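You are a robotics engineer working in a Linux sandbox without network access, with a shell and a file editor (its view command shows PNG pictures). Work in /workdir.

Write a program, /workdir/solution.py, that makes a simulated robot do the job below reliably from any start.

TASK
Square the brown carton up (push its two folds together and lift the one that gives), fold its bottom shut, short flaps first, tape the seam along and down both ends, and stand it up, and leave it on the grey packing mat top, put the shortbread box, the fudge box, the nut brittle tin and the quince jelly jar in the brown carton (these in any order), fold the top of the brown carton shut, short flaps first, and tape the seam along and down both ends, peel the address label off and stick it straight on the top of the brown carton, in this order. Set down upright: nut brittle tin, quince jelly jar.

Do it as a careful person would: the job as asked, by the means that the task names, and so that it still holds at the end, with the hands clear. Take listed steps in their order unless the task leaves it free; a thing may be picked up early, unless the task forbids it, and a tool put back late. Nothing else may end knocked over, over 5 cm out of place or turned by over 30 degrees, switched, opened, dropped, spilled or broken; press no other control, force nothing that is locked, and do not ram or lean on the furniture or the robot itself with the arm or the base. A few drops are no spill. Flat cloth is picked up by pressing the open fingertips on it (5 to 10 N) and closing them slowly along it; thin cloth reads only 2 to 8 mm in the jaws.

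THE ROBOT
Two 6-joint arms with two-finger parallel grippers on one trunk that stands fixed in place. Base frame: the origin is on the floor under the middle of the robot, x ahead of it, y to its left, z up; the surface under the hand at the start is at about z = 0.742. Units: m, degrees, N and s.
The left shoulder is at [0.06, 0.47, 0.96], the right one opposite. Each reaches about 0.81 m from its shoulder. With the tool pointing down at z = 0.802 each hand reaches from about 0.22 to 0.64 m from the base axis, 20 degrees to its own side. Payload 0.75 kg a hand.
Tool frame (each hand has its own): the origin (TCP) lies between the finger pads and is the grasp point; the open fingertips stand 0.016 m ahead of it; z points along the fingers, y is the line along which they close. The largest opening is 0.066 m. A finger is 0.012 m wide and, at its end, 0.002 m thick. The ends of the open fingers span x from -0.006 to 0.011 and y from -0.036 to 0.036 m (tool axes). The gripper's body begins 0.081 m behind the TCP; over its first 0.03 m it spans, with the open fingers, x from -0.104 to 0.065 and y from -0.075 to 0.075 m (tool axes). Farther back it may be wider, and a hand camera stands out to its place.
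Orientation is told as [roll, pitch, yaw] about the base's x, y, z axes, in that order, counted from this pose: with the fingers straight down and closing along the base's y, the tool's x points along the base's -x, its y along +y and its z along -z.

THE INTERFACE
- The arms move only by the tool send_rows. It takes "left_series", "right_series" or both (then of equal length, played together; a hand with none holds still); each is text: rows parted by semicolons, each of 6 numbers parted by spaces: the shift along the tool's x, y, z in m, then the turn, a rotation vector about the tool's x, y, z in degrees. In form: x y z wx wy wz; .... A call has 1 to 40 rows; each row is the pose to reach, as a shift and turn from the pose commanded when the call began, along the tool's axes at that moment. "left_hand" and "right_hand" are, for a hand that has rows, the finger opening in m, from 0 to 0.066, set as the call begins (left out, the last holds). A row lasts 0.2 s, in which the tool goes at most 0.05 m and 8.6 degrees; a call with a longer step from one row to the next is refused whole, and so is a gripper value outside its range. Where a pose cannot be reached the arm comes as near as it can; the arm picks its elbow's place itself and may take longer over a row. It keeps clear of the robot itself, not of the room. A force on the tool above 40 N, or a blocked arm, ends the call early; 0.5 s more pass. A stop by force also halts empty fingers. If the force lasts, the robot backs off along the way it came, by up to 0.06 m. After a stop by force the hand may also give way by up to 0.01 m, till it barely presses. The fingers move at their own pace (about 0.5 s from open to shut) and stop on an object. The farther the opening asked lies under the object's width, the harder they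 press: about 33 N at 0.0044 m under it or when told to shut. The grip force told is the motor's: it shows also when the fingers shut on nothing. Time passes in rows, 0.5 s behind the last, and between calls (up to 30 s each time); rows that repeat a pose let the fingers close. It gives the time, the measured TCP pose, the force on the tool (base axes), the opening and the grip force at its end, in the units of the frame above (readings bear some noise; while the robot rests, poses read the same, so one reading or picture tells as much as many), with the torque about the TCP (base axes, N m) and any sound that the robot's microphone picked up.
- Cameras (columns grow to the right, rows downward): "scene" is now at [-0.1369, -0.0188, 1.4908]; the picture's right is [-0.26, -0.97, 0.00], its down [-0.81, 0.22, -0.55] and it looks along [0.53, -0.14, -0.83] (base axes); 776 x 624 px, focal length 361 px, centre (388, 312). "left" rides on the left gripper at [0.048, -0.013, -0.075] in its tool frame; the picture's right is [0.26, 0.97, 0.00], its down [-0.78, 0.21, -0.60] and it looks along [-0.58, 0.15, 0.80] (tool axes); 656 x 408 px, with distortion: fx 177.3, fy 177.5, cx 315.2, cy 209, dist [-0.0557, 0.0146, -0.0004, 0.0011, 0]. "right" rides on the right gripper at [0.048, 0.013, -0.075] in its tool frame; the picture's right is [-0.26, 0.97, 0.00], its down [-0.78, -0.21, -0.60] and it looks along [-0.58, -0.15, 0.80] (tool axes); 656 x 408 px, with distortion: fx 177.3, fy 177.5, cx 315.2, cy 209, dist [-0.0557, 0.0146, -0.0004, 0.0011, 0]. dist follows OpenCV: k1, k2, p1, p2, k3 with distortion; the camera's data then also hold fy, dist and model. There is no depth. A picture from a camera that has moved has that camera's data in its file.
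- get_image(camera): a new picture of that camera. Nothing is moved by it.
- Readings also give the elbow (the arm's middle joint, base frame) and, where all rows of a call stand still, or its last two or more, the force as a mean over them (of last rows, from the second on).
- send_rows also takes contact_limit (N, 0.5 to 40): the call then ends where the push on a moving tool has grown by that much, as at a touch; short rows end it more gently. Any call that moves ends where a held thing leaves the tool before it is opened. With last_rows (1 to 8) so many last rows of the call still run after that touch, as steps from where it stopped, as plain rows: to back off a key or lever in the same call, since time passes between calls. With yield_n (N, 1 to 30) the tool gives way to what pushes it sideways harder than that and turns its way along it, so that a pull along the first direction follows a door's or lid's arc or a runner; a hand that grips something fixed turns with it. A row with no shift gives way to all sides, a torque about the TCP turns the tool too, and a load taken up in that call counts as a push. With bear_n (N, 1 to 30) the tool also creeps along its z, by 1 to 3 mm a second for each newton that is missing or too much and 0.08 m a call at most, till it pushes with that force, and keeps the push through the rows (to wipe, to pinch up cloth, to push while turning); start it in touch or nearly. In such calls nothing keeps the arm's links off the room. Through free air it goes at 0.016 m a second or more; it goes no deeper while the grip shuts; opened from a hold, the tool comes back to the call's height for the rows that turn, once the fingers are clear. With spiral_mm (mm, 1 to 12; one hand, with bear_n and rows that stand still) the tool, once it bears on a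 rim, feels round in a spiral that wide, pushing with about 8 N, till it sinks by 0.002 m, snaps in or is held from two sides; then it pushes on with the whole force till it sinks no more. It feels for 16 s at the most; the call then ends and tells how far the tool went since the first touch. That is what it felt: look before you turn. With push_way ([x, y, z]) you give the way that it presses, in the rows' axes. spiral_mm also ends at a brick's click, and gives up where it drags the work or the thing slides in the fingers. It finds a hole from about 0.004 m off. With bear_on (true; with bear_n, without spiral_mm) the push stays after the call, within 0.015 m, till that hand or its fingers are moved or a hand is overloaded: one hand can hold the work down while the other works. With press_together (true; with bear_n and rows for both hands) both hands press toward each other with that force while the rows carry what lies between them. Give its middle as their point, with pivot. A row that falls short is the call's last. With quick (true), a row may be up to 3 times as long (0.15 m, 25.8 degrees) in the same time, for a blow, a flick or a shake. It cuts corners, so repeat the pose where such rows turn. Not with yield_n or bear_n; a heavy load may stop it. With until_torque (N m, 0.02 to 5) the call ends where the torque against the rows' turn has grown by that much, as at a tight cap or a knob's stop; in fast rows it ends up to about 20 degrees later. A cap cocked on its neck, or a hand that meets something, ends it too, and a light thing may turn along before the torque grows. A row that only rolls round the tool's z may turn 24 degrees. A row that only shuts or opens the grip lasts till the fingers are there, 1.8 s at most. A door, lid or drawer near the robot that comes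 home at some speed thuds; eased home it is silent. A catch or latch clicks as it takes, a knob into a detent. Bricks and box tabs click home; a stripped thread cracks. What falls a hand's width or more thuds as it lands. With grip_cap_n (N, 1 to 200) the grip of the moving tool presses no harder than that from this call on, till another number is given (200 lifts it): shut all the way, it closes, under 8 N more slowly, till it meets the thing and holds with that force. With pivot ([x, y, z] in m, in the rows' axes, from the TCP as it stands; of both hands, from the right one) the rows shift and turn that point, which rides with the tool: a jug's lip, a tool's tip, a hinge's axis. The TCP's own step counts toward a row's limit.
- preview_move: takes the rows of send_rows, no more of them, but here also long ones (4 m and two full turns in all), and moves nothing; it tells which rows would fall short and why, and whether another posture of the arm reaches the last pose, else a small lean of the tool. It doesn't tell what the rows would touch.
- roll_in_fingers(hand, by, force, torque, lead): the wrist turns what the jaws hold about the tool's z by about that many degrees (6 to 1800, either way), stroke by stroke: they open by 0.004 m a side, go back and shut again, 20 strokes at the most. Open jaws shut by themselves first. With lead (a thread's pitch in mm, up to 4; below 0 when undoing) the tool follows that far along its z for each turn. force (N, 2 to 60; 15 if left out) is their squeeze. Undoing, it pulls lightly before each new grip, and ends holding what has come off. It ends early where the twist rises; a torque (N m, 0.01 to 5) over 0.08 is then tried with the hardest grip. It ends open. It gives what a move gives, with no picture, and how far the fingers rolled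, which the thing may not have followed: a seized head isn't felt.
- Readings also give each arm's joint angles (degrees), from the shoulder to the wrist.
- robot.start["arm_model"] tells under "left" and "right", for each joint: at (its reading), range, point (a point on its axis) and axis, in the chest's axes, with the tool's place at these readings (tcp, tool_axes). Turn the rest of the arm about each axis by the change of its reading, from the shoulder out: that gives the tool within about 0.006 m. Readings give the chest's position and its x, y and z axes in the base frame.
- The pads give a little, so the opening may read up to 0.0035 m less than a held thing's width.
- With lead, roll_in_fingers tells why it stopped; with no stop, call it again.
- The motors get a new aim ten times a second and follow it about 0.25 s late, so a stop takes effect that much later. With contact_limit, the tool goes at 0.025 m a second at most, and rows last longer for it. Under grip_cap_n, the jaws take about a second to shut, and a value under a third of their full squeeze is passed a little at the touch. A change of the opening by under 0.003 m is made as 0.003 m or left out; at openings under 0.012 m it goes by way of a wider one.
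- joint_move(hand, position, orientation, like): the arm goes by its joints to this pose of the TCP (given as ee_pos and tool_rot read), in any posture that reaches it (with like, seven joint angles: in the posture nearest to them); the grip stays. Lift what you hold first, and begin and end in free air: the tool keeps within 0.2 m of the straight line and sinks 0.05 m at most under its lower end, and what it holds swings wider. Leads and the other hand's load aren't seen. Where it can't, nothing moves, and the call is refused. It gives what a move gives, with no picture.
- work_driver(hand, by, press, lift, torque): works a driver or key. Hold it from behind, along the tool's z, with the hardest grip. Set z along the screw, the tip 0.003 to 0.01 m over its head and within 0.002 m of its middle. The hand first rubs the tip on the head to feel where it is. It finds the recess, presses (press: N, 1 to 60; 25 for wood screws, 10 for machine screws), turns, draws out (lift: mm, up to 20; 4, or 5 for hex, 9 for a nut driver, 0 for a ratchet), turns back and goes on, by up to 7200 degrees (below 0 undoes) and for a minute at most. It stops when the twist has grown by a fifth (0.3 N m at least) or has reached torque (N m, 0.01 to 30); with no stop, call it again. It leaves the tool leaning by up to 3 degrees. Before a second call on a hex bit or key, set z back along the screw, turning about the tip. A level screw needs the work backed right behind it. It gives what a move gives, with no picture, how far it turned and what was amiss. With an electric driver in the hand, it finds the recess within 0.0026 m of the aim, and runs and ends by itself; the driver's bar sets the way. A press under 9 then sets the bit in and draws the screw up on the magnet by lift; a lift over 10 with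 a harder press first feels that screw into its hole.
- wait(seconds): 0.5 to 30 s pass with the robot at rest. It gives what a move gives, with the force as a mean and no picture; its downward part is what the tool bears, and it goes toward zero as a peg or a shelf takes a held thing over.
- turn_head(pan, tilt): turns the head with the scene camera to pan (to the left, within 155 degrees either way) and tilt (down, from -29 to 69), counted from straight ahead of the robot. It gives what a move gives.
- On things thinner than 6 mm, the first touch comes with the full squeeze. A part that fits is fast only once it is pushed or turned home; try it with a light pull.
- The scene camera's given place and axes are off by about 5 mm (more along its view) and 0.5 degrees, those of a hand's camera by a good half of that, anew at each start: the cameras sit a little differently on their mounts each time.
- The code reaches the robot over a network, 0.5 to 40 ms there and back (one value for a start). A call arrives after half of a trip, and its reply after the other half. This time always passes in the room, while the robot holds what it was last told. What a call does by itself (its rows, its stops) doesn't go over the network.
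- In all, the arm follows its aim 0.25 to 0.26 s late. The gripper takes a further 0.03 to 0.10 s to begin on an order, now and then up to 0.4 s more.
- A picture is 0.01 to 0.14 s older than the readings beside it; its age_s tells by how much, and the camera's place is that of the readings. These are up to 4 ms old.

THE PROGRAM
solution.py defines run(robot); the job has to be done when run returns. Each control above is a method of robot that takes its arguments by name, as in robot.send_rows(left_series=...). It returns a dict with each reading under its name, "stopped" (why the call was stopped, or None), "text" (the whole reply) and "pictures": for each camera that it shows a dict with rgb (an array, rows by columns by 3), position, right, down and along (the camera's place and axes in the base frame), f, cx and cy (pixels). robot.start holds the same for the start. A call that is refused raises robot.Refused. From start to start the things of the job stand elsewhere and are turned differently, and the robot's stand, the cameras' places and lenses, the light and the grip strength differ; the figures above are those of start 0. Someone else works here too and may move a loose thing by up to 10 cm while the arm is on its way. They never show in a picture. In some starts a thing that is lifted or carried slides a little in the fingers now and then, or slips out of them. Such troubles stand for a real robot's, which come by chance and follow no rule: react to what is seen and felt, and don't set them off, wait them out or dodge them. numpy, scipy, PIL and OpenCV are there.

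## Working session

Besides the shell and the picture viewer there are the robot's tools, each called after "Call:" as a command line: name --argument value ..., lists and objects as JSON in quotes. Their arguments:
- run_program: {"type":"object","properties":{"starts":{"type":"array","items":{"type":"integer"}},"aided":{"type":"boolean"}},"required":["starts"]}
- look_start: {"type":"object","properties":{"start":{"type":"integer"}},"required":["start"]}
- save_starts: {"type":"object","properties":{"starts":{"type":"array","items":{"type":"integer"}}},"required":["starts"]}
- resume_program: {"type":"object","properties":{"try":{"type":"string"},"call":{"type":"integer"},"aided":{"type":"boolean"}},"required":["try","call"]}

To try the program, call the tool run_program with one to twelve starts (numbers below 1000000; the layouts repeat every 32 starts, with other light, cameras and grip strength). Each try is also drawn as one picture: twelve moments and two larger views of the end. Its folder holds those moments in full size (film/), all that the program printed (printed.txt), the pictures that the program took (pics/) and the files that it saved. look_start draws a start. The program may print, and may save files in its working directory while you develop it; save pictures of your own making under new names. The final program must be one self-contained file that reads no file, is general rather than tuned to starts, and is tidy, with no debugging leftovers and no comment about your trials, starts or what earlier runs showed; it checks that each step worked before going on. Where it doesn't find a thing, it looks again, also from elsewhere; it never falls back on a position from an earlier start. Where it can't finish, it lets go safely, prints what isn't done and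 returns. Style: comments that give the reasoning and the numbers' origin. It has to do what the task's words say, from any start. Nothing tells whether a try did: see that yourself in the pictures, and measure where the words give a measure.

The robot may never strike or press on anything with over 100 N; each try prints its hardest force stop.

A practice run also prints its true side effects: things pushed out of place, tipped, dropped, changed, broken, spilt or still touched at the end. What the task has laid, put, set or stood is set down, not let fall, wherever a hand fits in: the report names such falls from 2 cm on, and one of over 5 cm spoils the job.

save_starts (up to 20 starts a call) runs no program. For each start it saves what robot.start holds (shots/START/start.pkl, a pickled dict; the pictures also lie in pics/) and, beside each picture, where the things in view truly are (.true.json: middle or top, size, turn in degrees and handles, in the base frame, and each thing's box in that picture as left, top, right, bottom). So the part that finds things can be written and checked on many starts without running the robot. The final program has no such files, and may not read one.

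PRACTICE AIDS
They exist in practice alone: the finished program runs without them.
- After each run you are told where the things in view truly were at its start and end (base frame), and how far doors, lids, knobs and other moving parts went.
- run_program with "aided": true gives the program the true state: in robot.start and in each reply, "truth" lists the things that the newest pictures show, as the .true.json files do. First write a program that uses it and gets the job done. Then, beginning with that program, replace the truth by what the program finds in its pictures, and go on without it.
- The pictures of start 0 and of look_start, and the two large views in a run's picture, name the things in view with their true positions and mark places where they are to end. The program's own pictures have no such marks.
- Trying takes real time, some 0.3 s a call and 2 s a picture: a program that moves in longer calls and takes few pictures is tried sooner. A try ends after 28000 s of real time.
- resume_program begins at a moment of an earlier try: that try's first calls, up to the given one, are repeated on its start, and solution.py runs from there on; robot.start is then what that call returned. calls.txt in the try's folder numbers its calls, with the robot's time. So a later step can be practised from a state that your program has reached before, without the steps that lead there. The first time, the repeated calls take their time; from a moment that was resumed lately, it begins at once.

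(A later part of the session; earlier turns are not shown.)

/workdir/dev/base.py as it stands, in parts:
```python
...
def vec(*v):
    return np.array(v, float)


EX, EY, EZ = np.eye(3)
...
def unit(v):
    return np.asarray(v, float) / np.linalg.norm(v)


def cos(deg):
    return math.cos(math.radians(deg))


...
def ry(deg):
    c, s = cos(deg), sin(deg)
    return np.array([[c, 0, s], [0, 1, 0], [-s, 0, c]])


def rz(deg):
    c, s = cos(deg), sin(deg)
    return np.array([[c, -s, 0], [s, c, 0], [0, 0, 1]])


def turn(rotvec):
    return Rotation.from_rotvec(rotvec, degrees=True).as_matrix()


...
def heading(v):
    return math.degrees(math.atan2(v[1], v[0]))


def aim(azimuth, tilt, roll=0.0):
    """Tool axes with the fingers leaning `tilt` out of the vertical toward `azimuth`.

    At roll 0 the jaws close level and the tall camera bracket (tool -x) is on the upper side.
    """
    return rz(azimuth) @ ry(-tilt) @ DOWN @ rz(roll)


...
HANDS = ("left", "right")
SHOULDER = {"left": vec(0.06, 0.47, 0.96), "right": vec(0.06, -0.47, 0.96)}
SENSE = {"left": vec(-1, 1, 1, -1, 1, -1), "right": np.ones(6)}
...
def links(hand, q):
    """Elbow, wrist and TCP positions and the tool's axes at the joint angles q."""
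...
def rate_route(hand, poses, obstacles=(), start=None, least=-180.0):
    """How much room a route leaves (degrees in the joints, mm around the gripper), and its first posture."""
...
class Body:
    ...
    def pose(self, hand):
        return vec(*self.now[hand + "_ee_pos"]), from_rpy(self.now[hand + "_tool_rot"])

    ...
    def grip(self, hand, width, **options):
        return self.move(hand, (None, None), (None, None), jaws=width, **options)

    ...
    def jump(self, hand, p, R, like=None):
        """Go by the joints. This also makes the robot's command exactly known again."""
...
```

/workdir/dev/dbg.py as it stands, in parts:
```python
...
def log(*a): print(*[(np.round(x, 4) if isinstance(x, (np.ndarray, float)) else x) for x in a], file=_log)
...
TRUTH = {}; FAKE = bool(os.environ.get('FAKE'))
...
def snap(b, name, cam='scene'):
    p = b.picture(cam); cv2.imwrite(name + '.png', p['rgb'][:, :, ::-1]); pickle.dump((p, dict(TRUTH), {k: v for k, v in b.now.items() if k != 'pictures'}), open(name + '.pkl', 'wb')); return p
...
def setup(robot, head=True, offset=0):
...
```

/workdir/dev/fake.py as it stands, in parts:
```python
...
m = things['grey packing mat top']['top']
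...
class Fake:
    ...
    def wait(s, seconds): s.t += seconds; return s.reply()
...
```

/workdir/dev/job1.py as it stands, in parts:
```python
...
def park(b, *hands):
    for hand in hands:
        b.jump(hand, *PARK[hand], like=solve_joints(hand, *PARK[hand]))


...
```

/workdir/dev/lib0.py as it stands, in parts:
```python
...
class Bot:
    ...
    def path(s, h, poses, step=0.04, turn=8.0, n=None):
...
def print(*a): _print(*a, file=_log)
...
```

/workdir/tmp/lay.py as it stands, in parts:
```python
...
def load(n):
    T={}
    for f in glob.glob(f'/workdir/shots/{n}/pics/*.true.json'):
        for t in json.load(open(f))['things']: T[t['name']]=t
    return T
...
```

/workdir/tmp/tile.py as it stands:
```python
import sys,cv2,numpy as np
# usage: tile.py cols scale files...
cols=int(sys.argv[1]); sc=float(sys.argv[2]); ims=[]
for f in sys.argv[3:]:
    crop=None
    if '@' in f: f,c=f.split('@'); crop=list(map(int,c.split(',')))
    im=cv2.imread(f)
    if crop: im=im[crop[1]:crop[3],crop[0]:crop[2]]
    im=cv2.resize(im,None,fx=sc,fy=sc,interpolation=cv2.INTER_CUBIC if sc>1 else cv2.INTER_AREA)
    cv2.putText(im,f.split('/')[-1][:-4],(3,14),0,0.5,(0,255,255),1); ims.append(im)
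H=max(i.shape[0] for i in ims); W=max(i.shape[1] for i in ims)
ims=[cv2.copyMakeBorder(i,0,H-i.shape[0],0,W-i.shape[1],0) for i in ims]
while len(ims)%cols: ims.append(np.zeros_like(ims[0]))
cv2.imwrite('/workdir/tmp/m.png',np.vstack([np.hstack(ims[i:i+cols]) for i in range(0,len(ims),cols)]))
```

View /workdir/runs/042_start4/film.png

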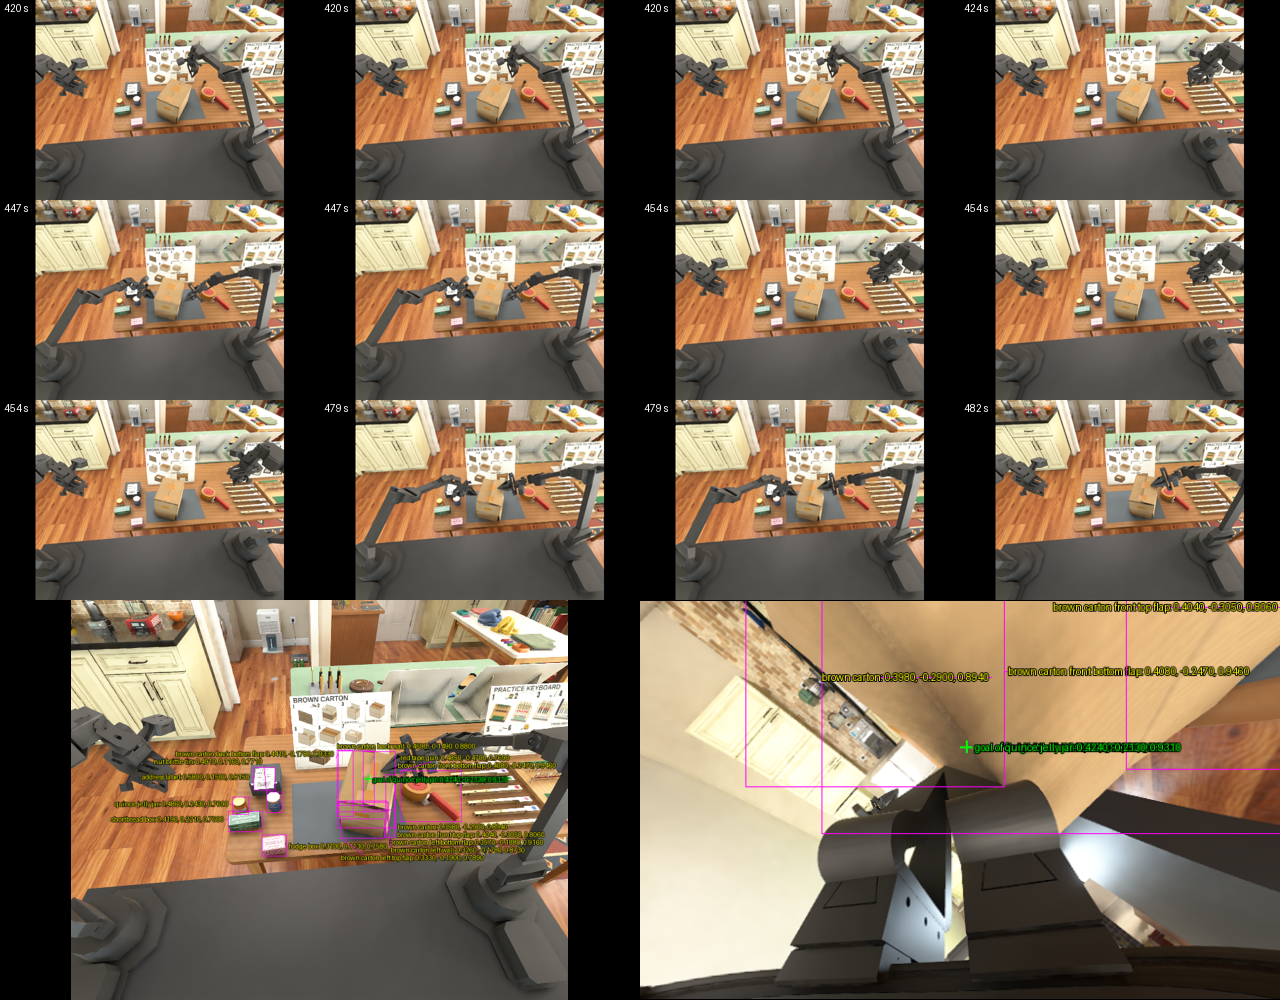

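```bash
cd /workdir
cat > dev/e19.py <<'EOF'


def run(robot):
    b = setup(robot); m = vec(*TRUTH['grey packing mat top']['top'])
    park(b, *HANDS); snap(b, 'scene')
    rng = np.random.default_rng(1); CAM = {'left': vec(-0.58, 0.15, 0.80), 'right': vec(-0.58, -0.15, 0.80)}
    for hand in HANDS:
        b.grip(hand, 0.066); poses = []
        while len(poses) < 22:
            p = vec(rng.uniform(0.28, 0.55), m[1] + rng.uniform(-0.25, 0.35), rng.uniform(0.90, 1.05))
            R = aim(heading(p - SHOULDER[hand]) + rng.uniform(-70, 70), rng.uniform(0, 75), rng.uniform(-180, 180))
            cam = p + R @ vec(0.048, 0, -0.075)
            if unit(m - cam) @ (R @ CAM[hand]) < cos(35): continue
            room, q = rate_route(hand, [(p, R)], [lambda P: P[:, 2] - 0.86, lambda P: m[0] + 0.22 - P[:, 0]])
            if room > 8 and abs(q[4]) > 12: poses.append((p, R, q))
        k = 0
        while poses:
            p, R, q = poses.pop(int(np.argmin([np.abs(x[2] - b.arm[hand].q).max() for x in poses])))
            try: b.jump(hand, p, R, like=q)
            except Stuck as e: log(e); continue
            b.wait(0.5); snap(b, '%s%02d' % (hand, k), hand)
            if k % 4 == 0: snap(b, 's_%s%02d' % (hand, k))
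            k += 1
        park(b, hand)
EOF
./mk job1 e19 && python3 dev/fake.py 4
```

```text
fake 4 ok: calls 97 time 124
```

Call:
run_program --starts '[4,36,10]' --aided true

```text
start 4: the program ran to its end; ended at 136 s after 154 calls; force stops 0; side effects: none; picture: runs/043_start4/film.png
truly, at the start (base frame, m): grey packing mat top top [0.46, -0.16, 0.741], turned -90.0 degrees; shortbread box middle [0.419, 0.221, 0.76], turned -85.0 degrees; brown carton inside top [0.415, -0.085, 0.82], turned -90.0 degrees; fudge box middle [0.31, 0.113, 0.758], turned 94.0 degrees; nut brittle tin middle [0.491, 0.116, 0.771], turned -117.0 degrees; quince jelly jar middle [0.486, 0.243, 0.769], turned -96.0 degrees; address label middle [0.58, 0.15, 0.815], turned -90.0 degrees; brown carton left bottom flap middle [0.375, -0.05, 0.75], turned to 0.0 degrees (shut 90.0, open 0.0); brown carton front bottom flap middle [0.371, -0.085, 0.743], turned to 0.0 degrees (shut 90.0, open 0.0); brown carton back bottom flap middle [0.371, -0.235, 0.752], turned to 0.0 degrees (shut 90.0, open 0.0); brown carton left wall middle [0.46, -0.05, 0.75], turned to 2.0 degrees (shut 90.0, open 0.0); brown carton back wall middle [0.46, -0.235, 0.752], turned to 178.0 degrees (shut 90.0, open 0.0); label feeder middle [0.606, 0.15, 0.777], turned -90.0 degrees; brown carton left top flap middle [0.545, -0.05, 0.75], turned to 0.0 degrees (shut 90.0, open 0.0); brown carton front top flap middle [0.549, -0.085, 0.743], turned to 0.0 degrees (shut 90.0, open 0.0)
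truly, at the end (base frame, m): grey packing mat top top [0.46, -0.16, 0.741], turned -90.0 degrees; shortbread box middle [0.419, 0.221, 0.76], turned -85.0 degrees; brown carton inside top [0.415, -0.085, 0.82], turned -90.0 degrees; fudge box middle [0.31, 0.113, 0.758], turned 94.0 degrees; nut brittle tin middle [0.491, 0.116, 0.771], turned -117.0 degrees; quince jelly jar middle [0.486, 0.243, 0.769], turned -96.0 degrees; address label middle [0.58, 0.15, 0.815], turned -90.0 degrees; red tape gun middle [0.479, -0.463, 0.769], turned 5.0 degrees; brown carton back bottom flap middle [0.371, -0.235, 0.752], turned to 0.0 degrees (shut 90.0, open 0.0); brown carton back wall middle [0.46, -0.235, 0.752], turned to 178.0 degrees (shut 90.0, open 0.0); yellow dot key middle [0.321, -0.755, 0.749], turned 0.0 degrees; blue dot key middle [0.38, -0.755, 0.749], turned 0.0 degrees; brown carton back top flap middle [0.549, -0.235, 0.752], turned to 0.0 degrees (shut 90.0, open 0.0)
truly, parts that move: brown carton left bottom flap turns from 90 (shut) to 0 (open) degrees: 0 at the start, 0 to 0 on the way, 0 at the end; brown carton front bottom flap turns from 90 (shut) to 0 (open) degrees: 0 at the start, 0 to 0 on the way, 0 at the end; brown carton back bottom flap turns from 90 (shut) to 0 (open) degrees: 0 at the start, 0 to 0 on the way, 0 at the end; brown carton left wall turns from 90 (shut) to 0 (open) degrees: 2 at the start, 2 to 2 on the way, 2 at the end; brown carton back wall turns from 90 (shut) to 0 (open) degrees: 178 at the start, 178 to 178 on the way, 178 at the end; brown carton left top flap turns from 90 (shut) to 0 (open) degrees: 0 at the start, 0 to 0 on the way, 0 at the end; brown carton front top flap turns from 90 (shut) to 0 (open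) degrees: 0 at the start, 0 to 0 on the way, 0 at the end; brown carton back top flap turns from 90 (shut) to 0 (open) degrees: 0 at the start, 0 to 0 on the way, 0 at the end

start 36: the program ran to its end; ended at 139 s after 154 calls; force stops 0; side effects: none; picture: runs/043_start36/film.png
truly, at the start (base frame, m): grey packing mat top top [0.46, -0.16, 0.741], turned -90.0 degrees; shortbread box middle [0.419, 0.221, 0.76], turned -85.0 degrees; brown carton inside top [0.415, -0.085, 0.82], turned -90.0 degrees; fudge box middle [0.31, 0.113, 0.758], turned 94.0 degrees; nut brittle tin middle [0.491, 0.116, 0.771], turned -117.0 degrees; quince jelly jar middle [0.486, 0.243, 0.769], turned -96.0 degrees; address label middle [0.58, 0.15, 0.815], turned -90.0 degrees; brown carton left bottom flap middle [0.375, -0.05, 0.75], turned to 0.0 degrees (shut 90.0, open 0.0); brown carton front bottom flap middle [0.371, -0.085, 0.743], turned to 0.0 degrees (shut 90.0, open 0.0); brown carton left wall middle [0.46, -0.05, 0.75], turned to 2.0 degrees (shut 90.0, open 0.0); brown carton back bottom flap middle [0.371, -0.235, 0.752], turned to 0.0 degrees (shut 90.0, open 0.0); brown carton back wall middle [0.46, -0.235, 0.752], turned to 178.0 degrees (shut 90.0, open 0.0); brown carton left top flap middle [0.545, -0.05, 0.75], turned to 0.0 degrees (shut 90.0, open 0.0); brown carton front top flap middle [0.549, -0.085, 0.743], turned to 0.0 degrees (shut 90.0, open 0.0); brown carton back top flap middle [0.549, -0.235, 0.752], turned to 0.0 degrees (shut 90.0, open 0.0); label feeder middle [0.606, 0.15, 0.777], turned -90.0 degrees
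truly, at the end (base frame, m): grey packing mat top top [0.46, -0.16, 0.741], turned -90.0 degrees; shortbread box middle [0.419, 0.221, 0.76], turned -85.0 degrees; brown carton inside top [0.415, -0.085, 0.82], turned -90.0 degrees; fudge box middle [0.31, 0.113, 0.758], turned 94.0 degrees; nut brittle tin middle [0.491, 0.116, 0.771], turned -117.0 degrees; quince jelly jar middle [0.486, 0.243, 0.769], turned -96.0 degrees; address label middle [0.58, 0.15, 0.815], turned -90.0 degrees; red tape gun middle [0.479, -0.463, 0.769], turned 5.0 degrees; brown carton back bottom flap middle [0.371, -0.235, 0.752], turned to 0.0 degrees (shut 90.0, open 0.0); brown carton back wall middle [0.46, -0.235, 0.752], turned to 178.0 degrees (shut 90.0, open 0.0); yellow dot key middle [0.321, -0.755, 0.749], turned 0.0 degrees; blue dot key middle [0.38, -0.755, 0.749], turned 0.0 degrees; brown carton back top flap middle [0.549, -0.235, 0.752], turned to 0.0 degrees (shut 90.0, open 0.0)
truly, parts that move: brown carton left bottom flap turns from 90 (shut) to 0 (open) degrees: 0 at the start, 0 to 0 on the way, 0 at the end; brown carton front bottom flap turns from 90 (shut) to 0 (open) degrees: 0 at the start, 0 to 0 on the way, 0 at the end; brown carton left wall turns from 90 (shut) to 0 (open) degrees: 2 at the start, 2 to 2 on the way, 2 at the end; brown carton back bottom flap turns from 90 (shut) to 0 (open) degrees: 0 at the start, 0 to 0 on the way, 0 at the end; brown carton back wall turns from 90 (shut) to 0 (open) degrees: 178 at the start, 178 to 178 on the way, 178 at the end; brown carton left top flap turns from 90 (shut) to 0 (open) degrees: 0 at the start, 0 to 0 on the way, 0 at the end; brown carton front top flap turns from 90 (shut) to 0 (open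) degrees: 0 at the start, 0 to 0 on the way, 0 at the end; brown carton back top flap turns from 90 (shut) to 0 (open) degrees: 0 at the start, 0 to 0 on the way, 0 at the end

start 10: the program ran to its end; ended at 132 s after 154 calls; force stops 0; side effects: none; picture: runs/043_start10/film.png
truly, at the start (base frame, m): grey packing mat top top [0.41, -0.26, 0.741], turned -90.0 degrees; shortbread box middle [0.312, 0.126, 0.76], turned 4.0 degrees; brown carton inside top [0.399, -0.2, 0.82], turned -122.0 degrees; fudge box middle [0.33, 0.014, 0.758], turned -28.0 degrees; nut brittle tin middle [0.428, 0.003, 0.771], turned 180.0 degrees; quince jelly jar middle [0.428, 0.105, 0.769], turned -176.0 degrees; address label middle [0.551, 0.042, 0.815], turned -95.0 degrees; brown carton left wall middle [0.455, -0.194, 0.75], turned to 2.0 degrees (shut 90.0, open 0.0); brown carton back wall middle [0.356, -0.351, 0.752], turned to 178.0 degrees (shut 90.0, open 0.0); brown carton front bottom flap middle [0.361, -0.177, 0.743], turned to 0.0 degrees (shut 90.0, open 0.0); brown carton left bottom flap middle [0.383, -0.149, 0.75], turned to 0.0 degrees (shut 90.0, open 0.0); brown carton front top flap middle [0.511, -0.272, 0.743], turned to 0.0 degrees (shut 90.0, open 0.0); brown carton left top flap middle [0.527, -0.24, 0.75], turned to 0.0 degrees (shut 90.0, open 0.0); brown carton back bottom flap middle [0.281, -0.303, 0.752], turned to 0.0 degrees (shut 90.0, open 0.0); brown carton back top flap middle [0.431, -0.398, 0.752], turned to 0.0 degrees (shut 90.0, open 0.0); label feeder middle [0.577, 0.04, 0.777], turned -95.0 degrees
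truly, at the end (base frame, m): brown carton middle [0.436, -0.224, 0.743], turned -122.0 degrees; grey packing mat top top [0.41, -0.26, 0.741], turned -90.0 degrees; shortbread box middle [0.312, 0.126, 0.76], turned 4.0 degrees; brown carton inside top [0.399, -0.2, 0.82], turned -122.0 degrees; fudge box middle [0.33, 0.014, 0.758], turned -28.0 degrees; nut brittle tin middle [0.428, 0.003, 0.771], turned 180.0 degrees; quince jelly jar middle [0.428, 0.105, 0.769], turned -176.0 degrees; address label middle [0.551, 0.042, 0.815], turned -95.0 degrees; brown carton back wall middle [0.356, -0.351, 0.752], turned to 178.0 degrees (shut 90.0, open 0.0); brown carton back bottom flap middle [0.281, -0.303, 0.752], turned to 0.0 degrees (shut 90.0, open 0.0); brown carton back top flap middle [0.431, -0.398, 0.752], turned to 0.0 degrees (shut 90.0, open 0.0); red tape gun middle [0.465, -0.598, 0.769], turned 2.0 degrees; brown carton front bottom flap middle [0.361, -0.177, 0.743], turned to 0.0 degrees (shut 90.0, open 0.0); brown carton front top flap middle [0.511, -0.272, 0.743], turned to 0.0 degrees (shut 90.0, open 0.0); brown carton left wall middle [0.455, -0.194, 0.75], turned to 2.0 degrees (shut 90.0, open 0.0); brown carton left bottom flap middle [0.383, -0.149, 0.75], turned to 0.0 degrees (shut 90.0, open 0.0)
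truly, parts that move: brown carton left wall turns from 90 (shut) to 0 (open) degrees: 2 at the start, 2 to 2 on the way, 2 at the end; brown carton back wall turns from 90 (shut) to 0 (open) degrees: 178 at the start, 178 to 178 on the way, 178 at the end; brown carton front bottom flap turns from 90 (shut) to 0 (open) degrees: 0 at the start, 0 to 0 on the way, 0 at the end; brown carton left bottom flap turns from 90 (shut) to 0 (open) degrees: 0 at the start, 0 to 0 on the way, 0 at the end; brown carton front top flap turns from 90 (shut) to 0 (open) degrees: 0 at the start, 0 to 0 on the way, 0 at the end; brown carton left top flap turns from 90 (shut) to 0 (open) degrees: 0 at the start, 0 to 0 on the way, 0 at the end; brown carton back bottom flap turns from 90 (shut) to 0 (open) degrees: 0 at the start, 0 to 0 on the way, 0 at the end; brown carton back top flap turns from 90 (shut) to 0 (open) degrees: 0 at the start, 0 to 0 on the way, 0 at the end
```

```bash
cd /workdir; R=runs/043_start4; python3 tmp/tile.py 4 0.62 $R/left0[0-5].png $R/right0[0-5].png; python3 - <<'EOF'
import pickle
p,T,now=pickle.load(open('/workdir/runs/043_start4/left00.pkl','rb'))
print({k:v for k,v in p.items() if k!='rgb'})
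print([ (k,v.get('box'),v['n']) for k,v in T.items() if k!='n' and v['n']==T['n']][:5])
print(T['fudge box'])
EOF
```

```text
{'position': array([0.3274, 0.1521, 1.072 ]), 'right': array([0.6603, 0.551 , 0.5102]), 'down': array([ 0.1236, -0.7499,  0.6499]), 'along': array([ 0.7407, -0.3661, -0.5633]), 'f': 177.3, 'cx': 315.2, 'cy': 209.0, 'fy': 177.5, 'dist': array([-0.0557,  0.0146, -0.0004,  0.0011,  0.    ]), 'model': 'radial', 'age_s': 0.105}
[('grey packing mat top', None, 10), ('shortbread box', None, 10), ('brown carton inside', None, 10), ('fudge box', None, 10), ('nut brittle tin', None, 10)]
{'name': 'fudge box', 'centre': [0.31, 0.113, 0.758], 'size': [0.075, 0.05, 0.036], 'yaw': 94.0, 'tilt': 0, 'foot_top_z': [0.74, 0.776], 'n': 10}
```

View /workdir/tmp/m.png

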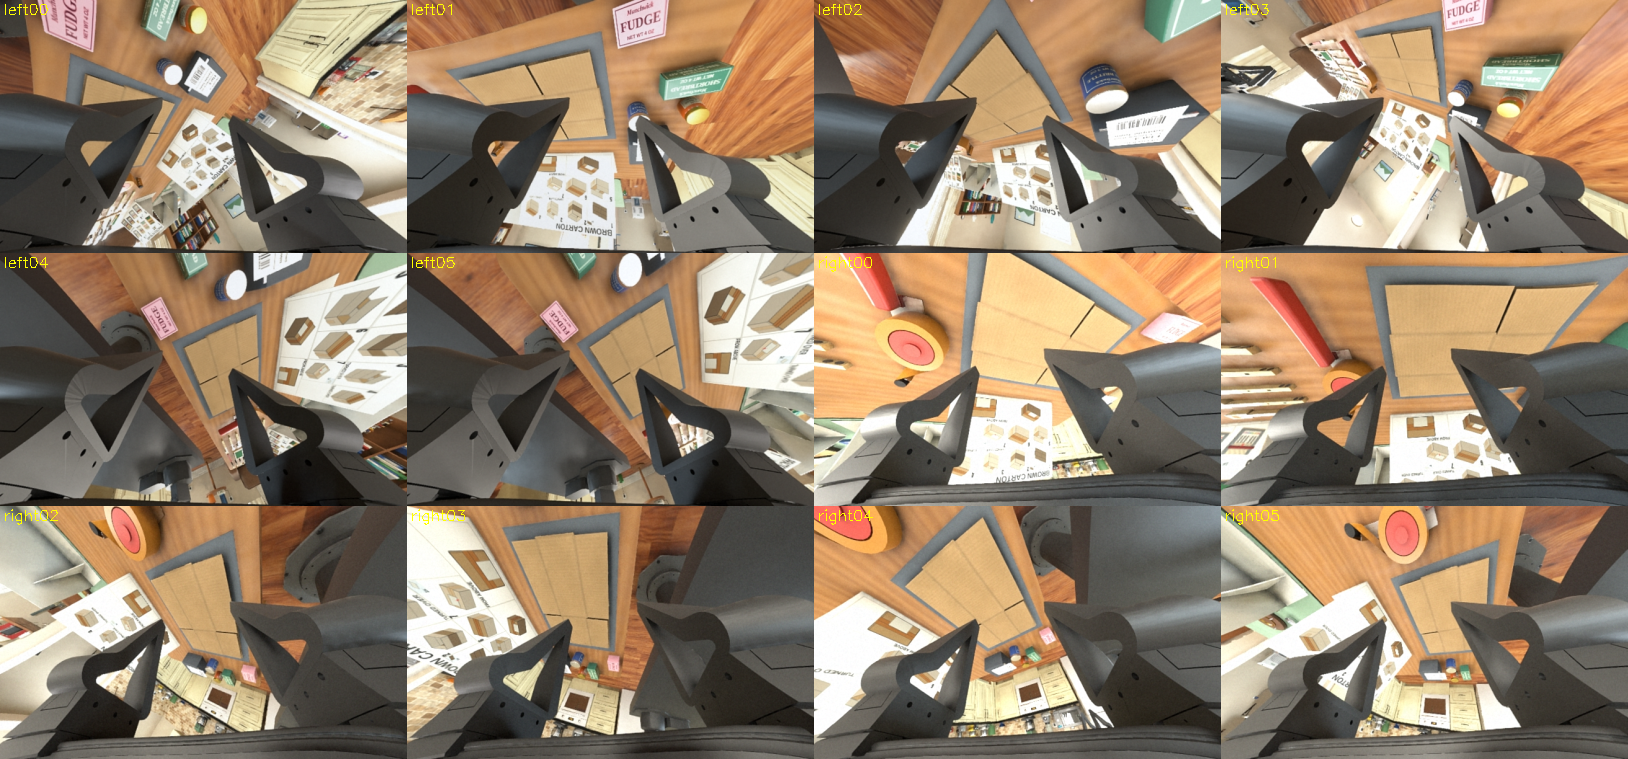

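View /workdir/runs/043_start10/scene.png

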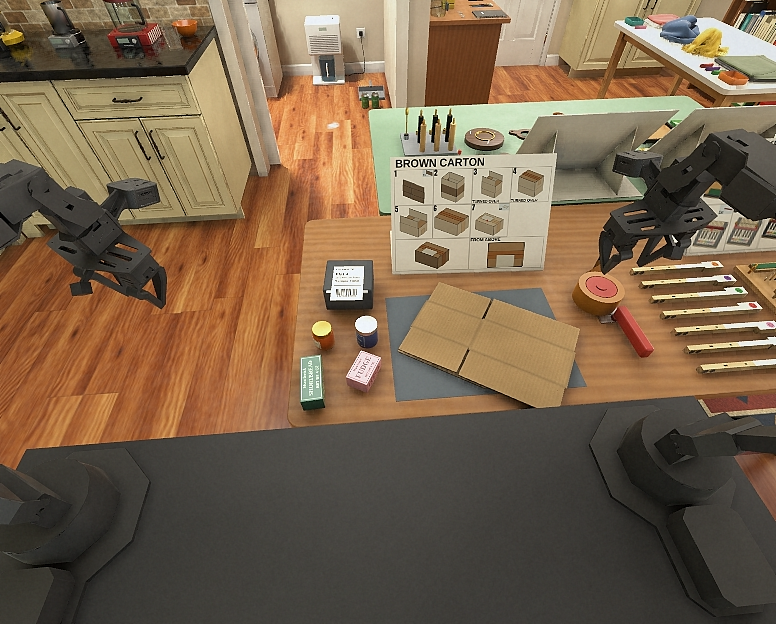

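```bash
cd /workdir && cat > tmp/cal1.py <<'EOF'
import sys, pickle, glob
sys.path.insert(0,'/workdir/dev')
exec(open('/workdir/dev/base.py').read()); exec(open('/workdir/dev/carton.py').read())
np.set_printoptions(precision=2, suppress=True, linewidth=200)
def project(pic, pose, P):
    c=(P-pose[0])@pose[1]; z=np.maximum(c[:,2],1e-3); x,y=c[:,0]/z,c[:,1]/z; r2=x*x+y*y
    k1,k2,p1,p2,_=pic.get('dist',np.zeros(5)); g=1+k1*r2+k2*r2*r2
    u=np.stack([pic['cx']+pic['f']*(x*g+2*p1*x*y+p2*(r2+2*x*x)), pic['cy']+pic.get('fy',pic['f'])*(y*g+p1*(r2+2*y*y)+2*p2*x*y)],1)
    u[(c[:,2]<0.02)|(r2>5)]=-1e3
    return u
def campose(pic): return np.array(pic['position']), Rotation.from_matrix(np.column_stack([pic['right'],pic['down'],pic['along']])).as_matrix()
def rect(c,yaw,hx,hy,z,sign,step=0.006):
    C=[vec(*c[:2],z)+rz(yaw)@vec(a*hx,b*hy,0) for a,b in ((-1,-1),(1,-1),(1,1),(-1,1))]; P=[];N=[]
    for a,b in zip(C,C[1:]+C[:1]):
        n=int(np.linalg.norm(b-a)/step); t=unit(b-a)
        for s in (np.arange(n)+.5)/n: P.append(a+(b-a)*s); N.append((t,sign*np.cross(t,EZ)))
    return np.array(P),np.array(N)
def fit(pic,P,N,mask,pose0,draw=None,PIX=-0.5):
    rgb=cv2.GaussianBlur(pic['rgb'].astype(np.float32),(0,0),0.7); warm=(rgb[...,0]-rgb[...,2])
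    def moved(w): return pose0[0]+w[:3]*1e-3, turn(w[3:])@pose0[1]
    best=None
    def geom(w):
        u=project(pic,moved(w),P); t=project(pic,moved(w),P+1e-3*N[:,0])-u; o=project(pic,moved(w),P+1e-3*N[:,1])-u
        n=np.stack([-t[:,1],t[:,0]],1); n/=np.linalg.norm(n,axis=1)[:,None]+1e-9; n*=np.sign((n*o).sum(1))[:,None]; return u,n
    w=np.zeros(6)
    for W in (22,16,10,6,4,3,3):
        u,n=geom(w); s=np.arange(-W-2,W+2.01,0.5); q=u[:,None]+n[:,None]*s[None,:,None]+PIX
        prof=map_coordinates(warm,[q[...,1],q[...,0]],order=1,cval=0); ok=map_coordinates(mask,[q[...,1],q[...,0]],order=0,cval=0)>0
        g=prof[:,4:]-prof[:,:-4]; g[~(ok[:,4:]&ok[:,:-4])]=0; g[np.minimum(prof[:,:-4],np.roll(prof,2,1)[:,:-4])>25]=0; ss=s[2:-2]
        k=np.clip((g*np.exp(-(ss/W)**2/2)).argmax(1),1,len(ss)-2); i=np.arange(len(k)); a,b_,c=g[i,k-1],g[i,k],g[i,k+1]
        d=ss[k]+0.5*np.clip((a-c)/(2*(a-2*b_+c)-1e-6),-1,1); good=(b_>30)&(a>0)&(c>0)
        if good.sum()<20: return None
        tgt=u+n*d[:,None]
        r=least_squares(lambda v: np.r_[((project(pic,moved(v),P[good])-tgt[good])*n[good]).sum(1), v[:3]/40, v[3:]/10],w,loss='cauchy',f_scale=max(0.4,W/5)); w=r.x
    e=r.fun[:-6]; inl=np.abs(e)<1; J=r.jac[:-6][inl]; sd=np.sqrt(np.diag(np.linalg.inv(J.T@J/8+np.eye(6)*1e-4)))*0.4
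    if draw:
        im=pic['rgb'][:,:,::-1].copy()
        for x in project(pic,pose0,P): cv2.circle(im,tuple(np.round(x).astype(int).tolist()),1,(0,0,255),-1)
        for x in project(pic,moved(w),P[good][inl]): cv2.circle(im,tuple(np.round(x).astype(int).tolist()),1,(0,255,0),-1)
        cv2.imwrite(draw,im)
    return w,moved(w),inl.sum(),good.sum(),e[inl].std(),sd,(P[good][inl],tgt[good][inl],n[good][inl])
if __name__=='__main__':
  out={}
  for run in sorted(glob.glob('/workdir/runs/043_*')):
    pic,T,now=pickle.load(open(run+'/scene.pkl','rb')); m=T['grey packing mat top']['top']
    P,N=rect(m,0,0.15,0.21,0.741,1)
    for PIX in (0,-0.5):
        r=fit(pic,P,N,np.ones(pic['rgb'].shape[:2]),campose(pic),PIX=PIX); print(run[-8:],'scene',r[0],r[2:5],r[5])
    for hand in HANDS:
        fs=sorted(glob.glob(run+'/%s??.pkl'%hand)); D=[pickle.load(open(f,'rb')) for f in fs]
        hi=np.percentile([(d[0]['rgb'][...,0].astype(float)-d[0]['rgb'][...,2]) for d in D],80,axis=0); mask=cv2.erode((hi>22).astype(np.uint8),np.ones((7,7)))
        cv2.imwrite('/workdir/tmp/mask_%s.png'%hand,mask*255); out[run,hand]=[]
        for k,(pic,_,now) in enumerate(D):
            r=fit(pic,P,N,mask,campose(pic),'/workdir/tmp/c_%s%02d.png'%(hand,k) if run.endswith('t4') else None)
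            if r: out[run,hand].append((pic|{'rgb':None},now,r))
            if run.endswith('t4'): print(hand[0],k,np.delete(now[hand+'_joint angles'],2).round().astype(int),*( (r[0].round(1),r[2],r[3],'%.2f'%r[4],r[5][:3].max().round(1),r[5][3:].max().round(1)) if r else ()))
  pickle.dump(out,open('/workdir/tmp/cal.pkl','wb'))
EOF
python3 tmp/cal1.py; python3 tmp/tile.py 4 0.6 tmp/c_left0[0-3].png tmp/c_right0[0-3].png
```

```text
_start10 scene [ 4.53 -1.84 -2.49  0.44 -0.09  0.26] (np.int64(162), np.int64(162), np.float64(0.14229707858809446)) [2.74 5.3  4.44 0.32 0.24 0.17]
_start10 scene [ 4.39 -1.87 -1.81  0.5  -0.15  0.31] (np.int64(162), np.int64(162), np.float64(0.1430975066398871)) [2.75 5.27 4.43 0.31 0.24 0.17]
_start36 scene [11.3   6.52 -8.75  0.21  0.6   0.14] (np.int64(205), np.int64(205), np.float64(0.16196214143947318)) [2.69 6.07 4.05 0.34 0.25 0.19]
_start36 scene [11.35  6.27 -8.17  0.28  0.55  0.18] (np.int64(205), np.int64(205), np.float64(0.16372570496113334)) [2.68 6.04 4.02 0.34 0.25 0.19]
3_start4 scene [ 0.14  0.91  6.18  0.27  0.18 -0.14] (np.int64(201), np.int64(201), np.float64(0.14290028191406423)) [2.88 6.31 4.18 0.34 0.26 0.19]
3_start4 scene [-0.18  1.07  6.23  0.3   0.09 -0.1 ] (np.int64(199), np.int64(199), np.float64(0.13501835527997386)) [2.91 6.31 4.21 0.35 0.26 0.19]
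l 0 [ 59  17  81 -33  75  -3] [-2.  -7.8  2.4  0.3 -2.5 -0.3] 132 132 0.08 10.0 1.5
l 1 [52 26 77  1 68 27] [-2.4 -7.  -1.2  1.2 -2.1  0.2] 152 152 0.12 5.3 0.8
l 2 [52 24 94  7 36 -6] [-5.2 -6.1 -0.7  1.2 -1.7 -0.6] 108 108 0.08 4.2 0.9
l 3 [ 35 -13 127  46  32 -20] [-4.  -3.2 -2.   1.6 -0.8 -0.3] 139 139 0.18 4.4 0.4
l 4 [ 60  15  84 -10  72 -62] [-3.1 -5.   2.8  0.7 -2.6  0.3] 173 173 0.12 3.5 0.5
l 5 [ 60  25  67  -9  83 -75] [-4.3 -3.9  2.   0.7 -2.9  0.7] 191 191 0.09 3.8 0.6
l 6 [ 50  38  54 -35  61 -95] [-2.5 -6.3  2.7  0.5 -2.1 -0.2] 138 138 0.11 11.8 1.6
l 7 [ 80  32  72 -50  50 -67] [-8.8 -6.6  2.4 -0.9 -1.9 -1. ] 147 147 0.15 3.1 0.4
l 8 [ 65  46  69 -68  50 -54] [-8.9 -8.4  1.6 -0.5 -1.9 -1.9] 137 137 0.11 2.5 0.5
l 9 [ 47  17  73  -3  91 -48] [-3.2 -5.4  1.5  1.7 -2.6  0.9] 157 157 0.14 5.3 0.7
l 10 [ 27  37  45  25  87 -48] [-4.4 -4.8 -1.3  2.4 -1.1  1.5] 179 179 0.09 3.6 0.5
l 11 [ 24  25 107  72  50 -77] [-7.8 -2.1 -3.5  2.8  0.3 -1.1] 113 113 0.12 4.4 0.6
l 12 [  43   36   63    2   46 -137] [-5.6 -4.6  1.7  1.  -2.1  0.3] 161 161 0.14 4.1 0.7
l 13 [  37   34   86   10   19 -153] [-5.6 -6.2  1.2  0.8 -1.6 -0.7] 162 162 0.13 2.6 0.4
l 14 [  80   42   57  -66   74 -136] [-11.   -6.9   5.8  -1.3  -2.6  -1.6] 210 210 0.16 2.4 0.3
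l 15 [  45   62   39 -108  -39  -68] [-11.4  -6.8  -7.1   2.    0.   -1.6] 115 115 0.14 2.5 0.4
l 16 [  38   30   70 -141  -50   13] [-7.9 -3.1 -5.9  2.8  0.1 -0.5] 143 143 0.12 4.5 0.7
l 17 [ 67  -5 122 -44  47  39] [ -6.8 -17.3  -2.6   0.8  -2.5  -0.9] 100 100 0.10 20.4 2.9
l 18 [61 35 57 -3 73 76] [-3.6 -6.7 -2.9  0.2 -2.5  0.6] 156 156 0.09 2.1 0.3
l 19 [ 71  48  54 -11  38 149] [-8.1 -5.2  0.5 -0.6 -1.9 -0.3] 175 175 0.13 2.5 0.3
l 20 [  66   10  136 -114   53   52] [ -6.5 -10.8  -0.4  -0.4   0.3  -3. ] 75 75 0.09 9.6 1.1
l 21 [ 61  21 101 110 -18  35] [-7.3 -4.3  0.3  0.7 -1.5 -0.6] 208 208 0.13 1.1 0.2
r 0 [ 21   4 111  10  53 -16] [-1.7  0.1  4.  -2.1 -0.7  2. ] 157 157 0.12 1.7 0.3
r 1 [ 24   8 112   5  56  10] [-1.   0.8  4.1 -2.  -0.6  2.1] 158 158 0.15 1.3 0.2
r 2 [ 46 -28 146 -30  39 -16] [ 87.2 107.2 119.4 -17.7  16.9   0.1] 97 98 0.21 7.1 0.9
r 3 [ 43 -17 125  -4  58 -56] [ 2.2  3.   8.2 -1.9 -1.2  1.6] 196 196 0.17 2.7 0.4
r 4 [ 25  -4 106  17  74 -53] [ 0.9 -0.1  5.2 -2.2 -0.8  1.6] 202 202 0.09 2.2 0.4
r 5 [ 11   3  94   5  71 -74] [ 0.3  2.7  7.3 -2.6 -0.2  1.2] 165 165 0.13 6.0 0.8
r 6 [  49    8   99  -33   54 -114] [-4.1  7.7  8.3 -1.6 -1.5  1.3] 162 162 0.13 5.3 0.7
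r 7 [ 62  24 100 -59  62 -96] [-7.  12.2  7.6 -1.1 -1.7  1.7] 156 156 0.16 3.3 0.6
r 8 [  66   16  124 -103   47  -70] [-10.4  10.6   6.   -0.4  -1.6   2.2] 110 110 0.10 3.8 0.5
r 9 [  61   48   32  -37   88 -103] [-7.6  6.4  8.4 -1.2 -1.6  0.1] 185 185 0.09 2.0 0.3
r 10 [  4 -21 136  53  63 -70] [-1.5 -1.6  3.  -2.3 -0.1  2.2] 110 110 0.13 6.9 1.0
r 11 [ 67  22  84 -11  65  36] [-2.8  3.3  4.  -1.2 -1.9  1.4] 145 145 0.09 2.6 0.3
r 12 [51 33 63 -6 78 65] [-3.4  2.4  4.2 -1.5 -1.3  1.1] 158 158 0.12 2.0 0.3
r 13 [54 12 92  0 76 89] [-3.   2.9  3.6 -1.4 -1.5  1.5] 145 145 0.10 4.1 0.5
r 14 [36 38 65 31 58 78] [-7.4  3.6  0.3 -1.9 -1.3  1.7] 146 146 0.12 3.4 0.6
r 15 [ 50  22  84  12  30 102] [-9.3  4.5  0.6 -1.7 -1.6  1.5] 140 140 0.13 8.7 1.3
r 16 [ 42  29  77  35  49 110] [-6.   4.3  1.5 -1.7 -1.1  1.9] 86 86 0.14 7.5 1.2
r 17 [  2  20 106  58  50  69] [-6.   6.4  0.7 -1.8 -0.2  2.6] 185 185 0.10 1.2 0.2
r 18 [-7 18 84 41 77 79] [-4.1  5.   0.3 -2.5  0.3  1.7] 212 212 0.12 1.8 0.2
r 19 [ 49  -8 124   2  39  81] [-4.8  3.2  3.2 -1.7 -1.4  1.9] 146 146 0.10 4.5 0.5
r 20 [ 61  42  39 -25  75 136] [-5.5  4.5  5.1 -1.3 -1.4  0.2] 156 156 0.14 19.1 2.7
r 21 [ 61  16 101 139 -51 -40] [-7.8  8.3  4.3 -0.3 -1.9  2.2] 84 84 0.13 11.5 2.2
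```

View /workdir/tmp/m.png

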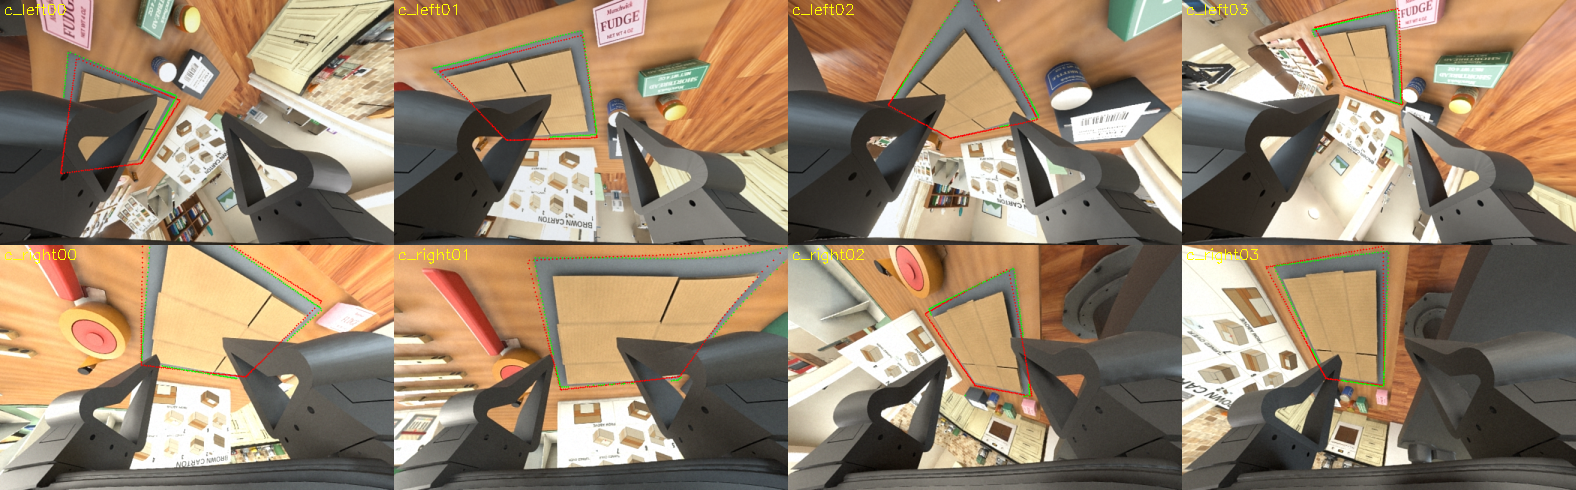

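```bash
cd /workdir && cat > tmp/cal2.py <<'EOF'
exec(open('/workdir/tmp/cal1.py').read().split("if __name__")[0])
D=pickle.load(open('/workdir/tmp/cal.pkl','rb'))
def axes(hand,q):
    elbow,wrist,tcp,R=links(hand,q); a=q*SENSE[hand]; F=rz(a[0])@ry(a[1]+a[2])
    A=np.array([EZ,rz(a[0])[:,1],rz(a[0])[:,1],F[:,2],(F@rz(a[3]))[:,1],R[:,2]]); O=np.array([SHOULDER[hand],SHOULDER[hand],elbow,wrist,wrist,wrist])
    masses=[((SHOULDER[hand]+elbow)/2+0.1*(elbow-SHOULDER[hand]),0.8,1),(elbow+0.2*(wrist-elbow),0.32,2),(elbow+0.85*(wrist-elbow),0.42,3),(wrist+0.045*R[:,2],0.12,4),(wrist+0.1*R[:,2]-0.01*R[:,0],0.6,5)]
    tau=np.array([sum(np.cross(c-O[j],-9.81*m*EZ)@A[j] for c,m,k in masses if k>=j) for j in range(6)])
    return A,O,tau,tcp,R
def corrected(hand,q,pose,d):
    A,O,tau,_,_=axes(hand,q); p,R=pose
    for j in range(5,-1,-1): T=turn(A[j]*d[j]); p=O[j]+T@(p-O[j]); R=T@R
    return p,R
for (run,hand),L in D.items():
    L=[x for x in L if np.abs(x[2][0][:3]).max()<30]; Q=[np.delete(x[1][hand+'_joint angles'],2) for x in L]; TAU=[axes(hand,q)[2] for q in Q]
    def poses(v,terms):
        out=[]
        for (pic,now,r),q,tau in zip(L,Q,TAU):
            d=v[:6].copy()
            if 'flex' in terms: d[1:5]+=v[6:10]*tau[1:5]
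            if 'play' in terms: d[1:5]+=v[10:14]*np.tanh(tau[1:5]/0.05)
            p,R=corrected(hand,q,campose(pic),d)
            if 'mount' in terms: p,R=p+R@v[14:17]*1e-3,R@turn(v[17:20])
            if 'base' in terms: p=p+v[20:23]*1e-3
            out.append((p,R))
        return out
    for terms in ((),('mount',),('mount','flex'),('mount','flex','play'),('mount','flex','play','base')):
        def res(v): return np.concatenate([((project(x[0],ps,x[2][6][0][::6])-x[2][6][1][::6])*x[2][6][2][::6]).sum(1) for x,ps in zip(L,poses(v,terms))]+[v*np.r_[[.1]*14,[.2]*3,[2]*3,[.1]*3]])
        r=least_squares(res,np.zeros(23),loss='soft_l1',max_nfev=8); v=r.x
        print(run[-7:],hand[0],len(terms),'rms %.2f'%r.fun[:-23].std(),*(('off',v[:6],'flex',v[6:10],'play',v[10:14],'mount',v[14:20].round(1),v[20:].round(1)) if len(terms) in (2,3) else ()))
EOF
time python3 tmp/cal2.py
```

```text
start10 l 0 rms 1.71
start10 l 1 rms 0.26
start10 l 2 rms 0.26 off [ 0.4   0.    0.09 -0.47  1.02 -1.92] flex [-0.    0.02 -0.04 -0.  ] play [ 0.  0.  0. -0.] mount [-2.6 -0.8  4.7  0.3 -0.2 -0.1] [0. 0. 0.]
start10 l 3 rms 0.26 off [ 0.4   0.01  0.03 -0.47  1.02 -1.93] flex [-0.    0.03  0.06 -0.05] play [ 0.01  0.03 -0.03  0.01] mount [-2.7 -0.8  4.7  0.3 -0.2 -0.1] [0. 0. 0.]
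start10 l 4 rms 0.17
start10 r 0 rms nan
start10 r 1 rms nan
start10 r 2 rms nan off [0. 0. 0. 0. 0. 0.] flex [0. 0. 0. 0.] play [0. 0. 0. 0.] mount [0. 0. 0. 0. 0. 0.] [0. 0. 0.]
start10 r 3 rms nan off [0. 0. 0. 0. 0. 0.] flex [0. 0. 0. 0.] play [0. 0. 0. 0.] mount [0. 0. 0. 0. 0. 0.] [0. 0. 0.]
start10 r 4 rms nan
start36 l 0 rms 1.63
start36 l 1 rms 0.44
start36 l 2 rms 1.39 off [-0.97  0.24  0.02  2.41 -1.16 -0.79] flex [ 0.06 -0.12 -0.19  0.08] play [ 0. -0. -0.  0.] mount [-0.1  0.1  0.1 -0.1  0.2 -0.8] [0. 0. 0.]
start36 l 3 rms 1.36 off [-0.98  0.23  0.01  2.34 -1.1  -0.76] flex [ 0.05 -0.16 -0.03  0.07] play [ 0.23  0.01 -0.31 -0.09] mount [-0.1  0.1  0.1 -0.2  0.2 -0.7] [0. 0. 0.]
start36 l 4 rms 1.35
start36 r 0 rms 1.52
start36 r 1 rms 0.44
start36 r 2 rms 0.38 off [ 0.84 -0.41 -0.09 -2.25  0.46  0.34] flex [ 0.03 -0.03  0.95  0.61] play [ 0. -0. -0.  0.] mount [ 0.8  0.2 -1.   0.3  0.4 -0. ] [0. 0. 0.]
start36 r 3 rms 0.61 off [ 0.99 -0.27 -0.01 -2.44  0.45  0.25] flex [ 0.04 -0.02  0.51  0.2 ] play [-0.27 -0.01  0.12  0.07] mount [ 0.3  0.1 -0.4  0.2  0.4  0.2] [0. 0. 0.]
start36 r 4 rms 0.60
_start4 l 0 rms 1.05
_start4 l 1 rms 0.26
_start4 l 2 rms 0.66 off [-1.03  0.1   0.07  2.74 -1.04 -0.88] flex [0.02 0.01 0.05 0.16] play [-0.  0.  0. -0.] mount [-0.1  0.  -0.1  0.3  0.3 -0.8] [0. 0. 0.]
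_start4 l 3 rms 0.42 off [-1.06  0.03  0.05  2.81 -1.04 -1.15] flex [ 0.02 -0.    0.32  0.29] play [ 0.03  0.05 -0.02 -0.05] mount [-0.5  0.1 -0.4  0.3  0.2 -0.7] [0. 0. 0.]
_start4 l 4 rms 0.42
_start4 r 0 rms 1.16
_start4 r 1 rms 0.47
_start4 r 2 rms 0.37 off [ 1.06  0.2  -0.28 -2.26  0.49 -0.17] flex [ 0.01 -0.08  0.41  0.29] play [-0.  0.  0. -0.] mount [-0.8  1.8 -3.7 -0.1 -0.   0.1] [0. 0. 0.]
_start4 r 3 rms 0.56 off [ 1.05 -0.45  0.08 -2.22  0.29 -0.05] flex [0.04 0.   0.4  0.15] play [-0.45  0.08  0.13  0.1 ] mount [-0.1  0.2 -0.3 -0.1 -0.1 -0. ] [0. 0. 0.]
_start4 r 4 rms 0.55
numpy/_core/_methods.py:222: RuntimeWarning: Degrees of freedom <= 0 for slice
  ret = _var(a, axis=axis, dtype=dtype, out=out, ddof=ddof,
numpy/_core/_methods.py:180: RuntimeWarning: invalid value encountered in divide
  arrmean = um.true_divide(arrmean, div, out=arrmean,
numpy/_core/_methods.py:214: RuntimeWarning: invalid value encountered in scalar divide
  ret = ret.dtype.type(ret / rcount)

real	0m55.223s
user	1m5.870s
sys	0m0.084s
```

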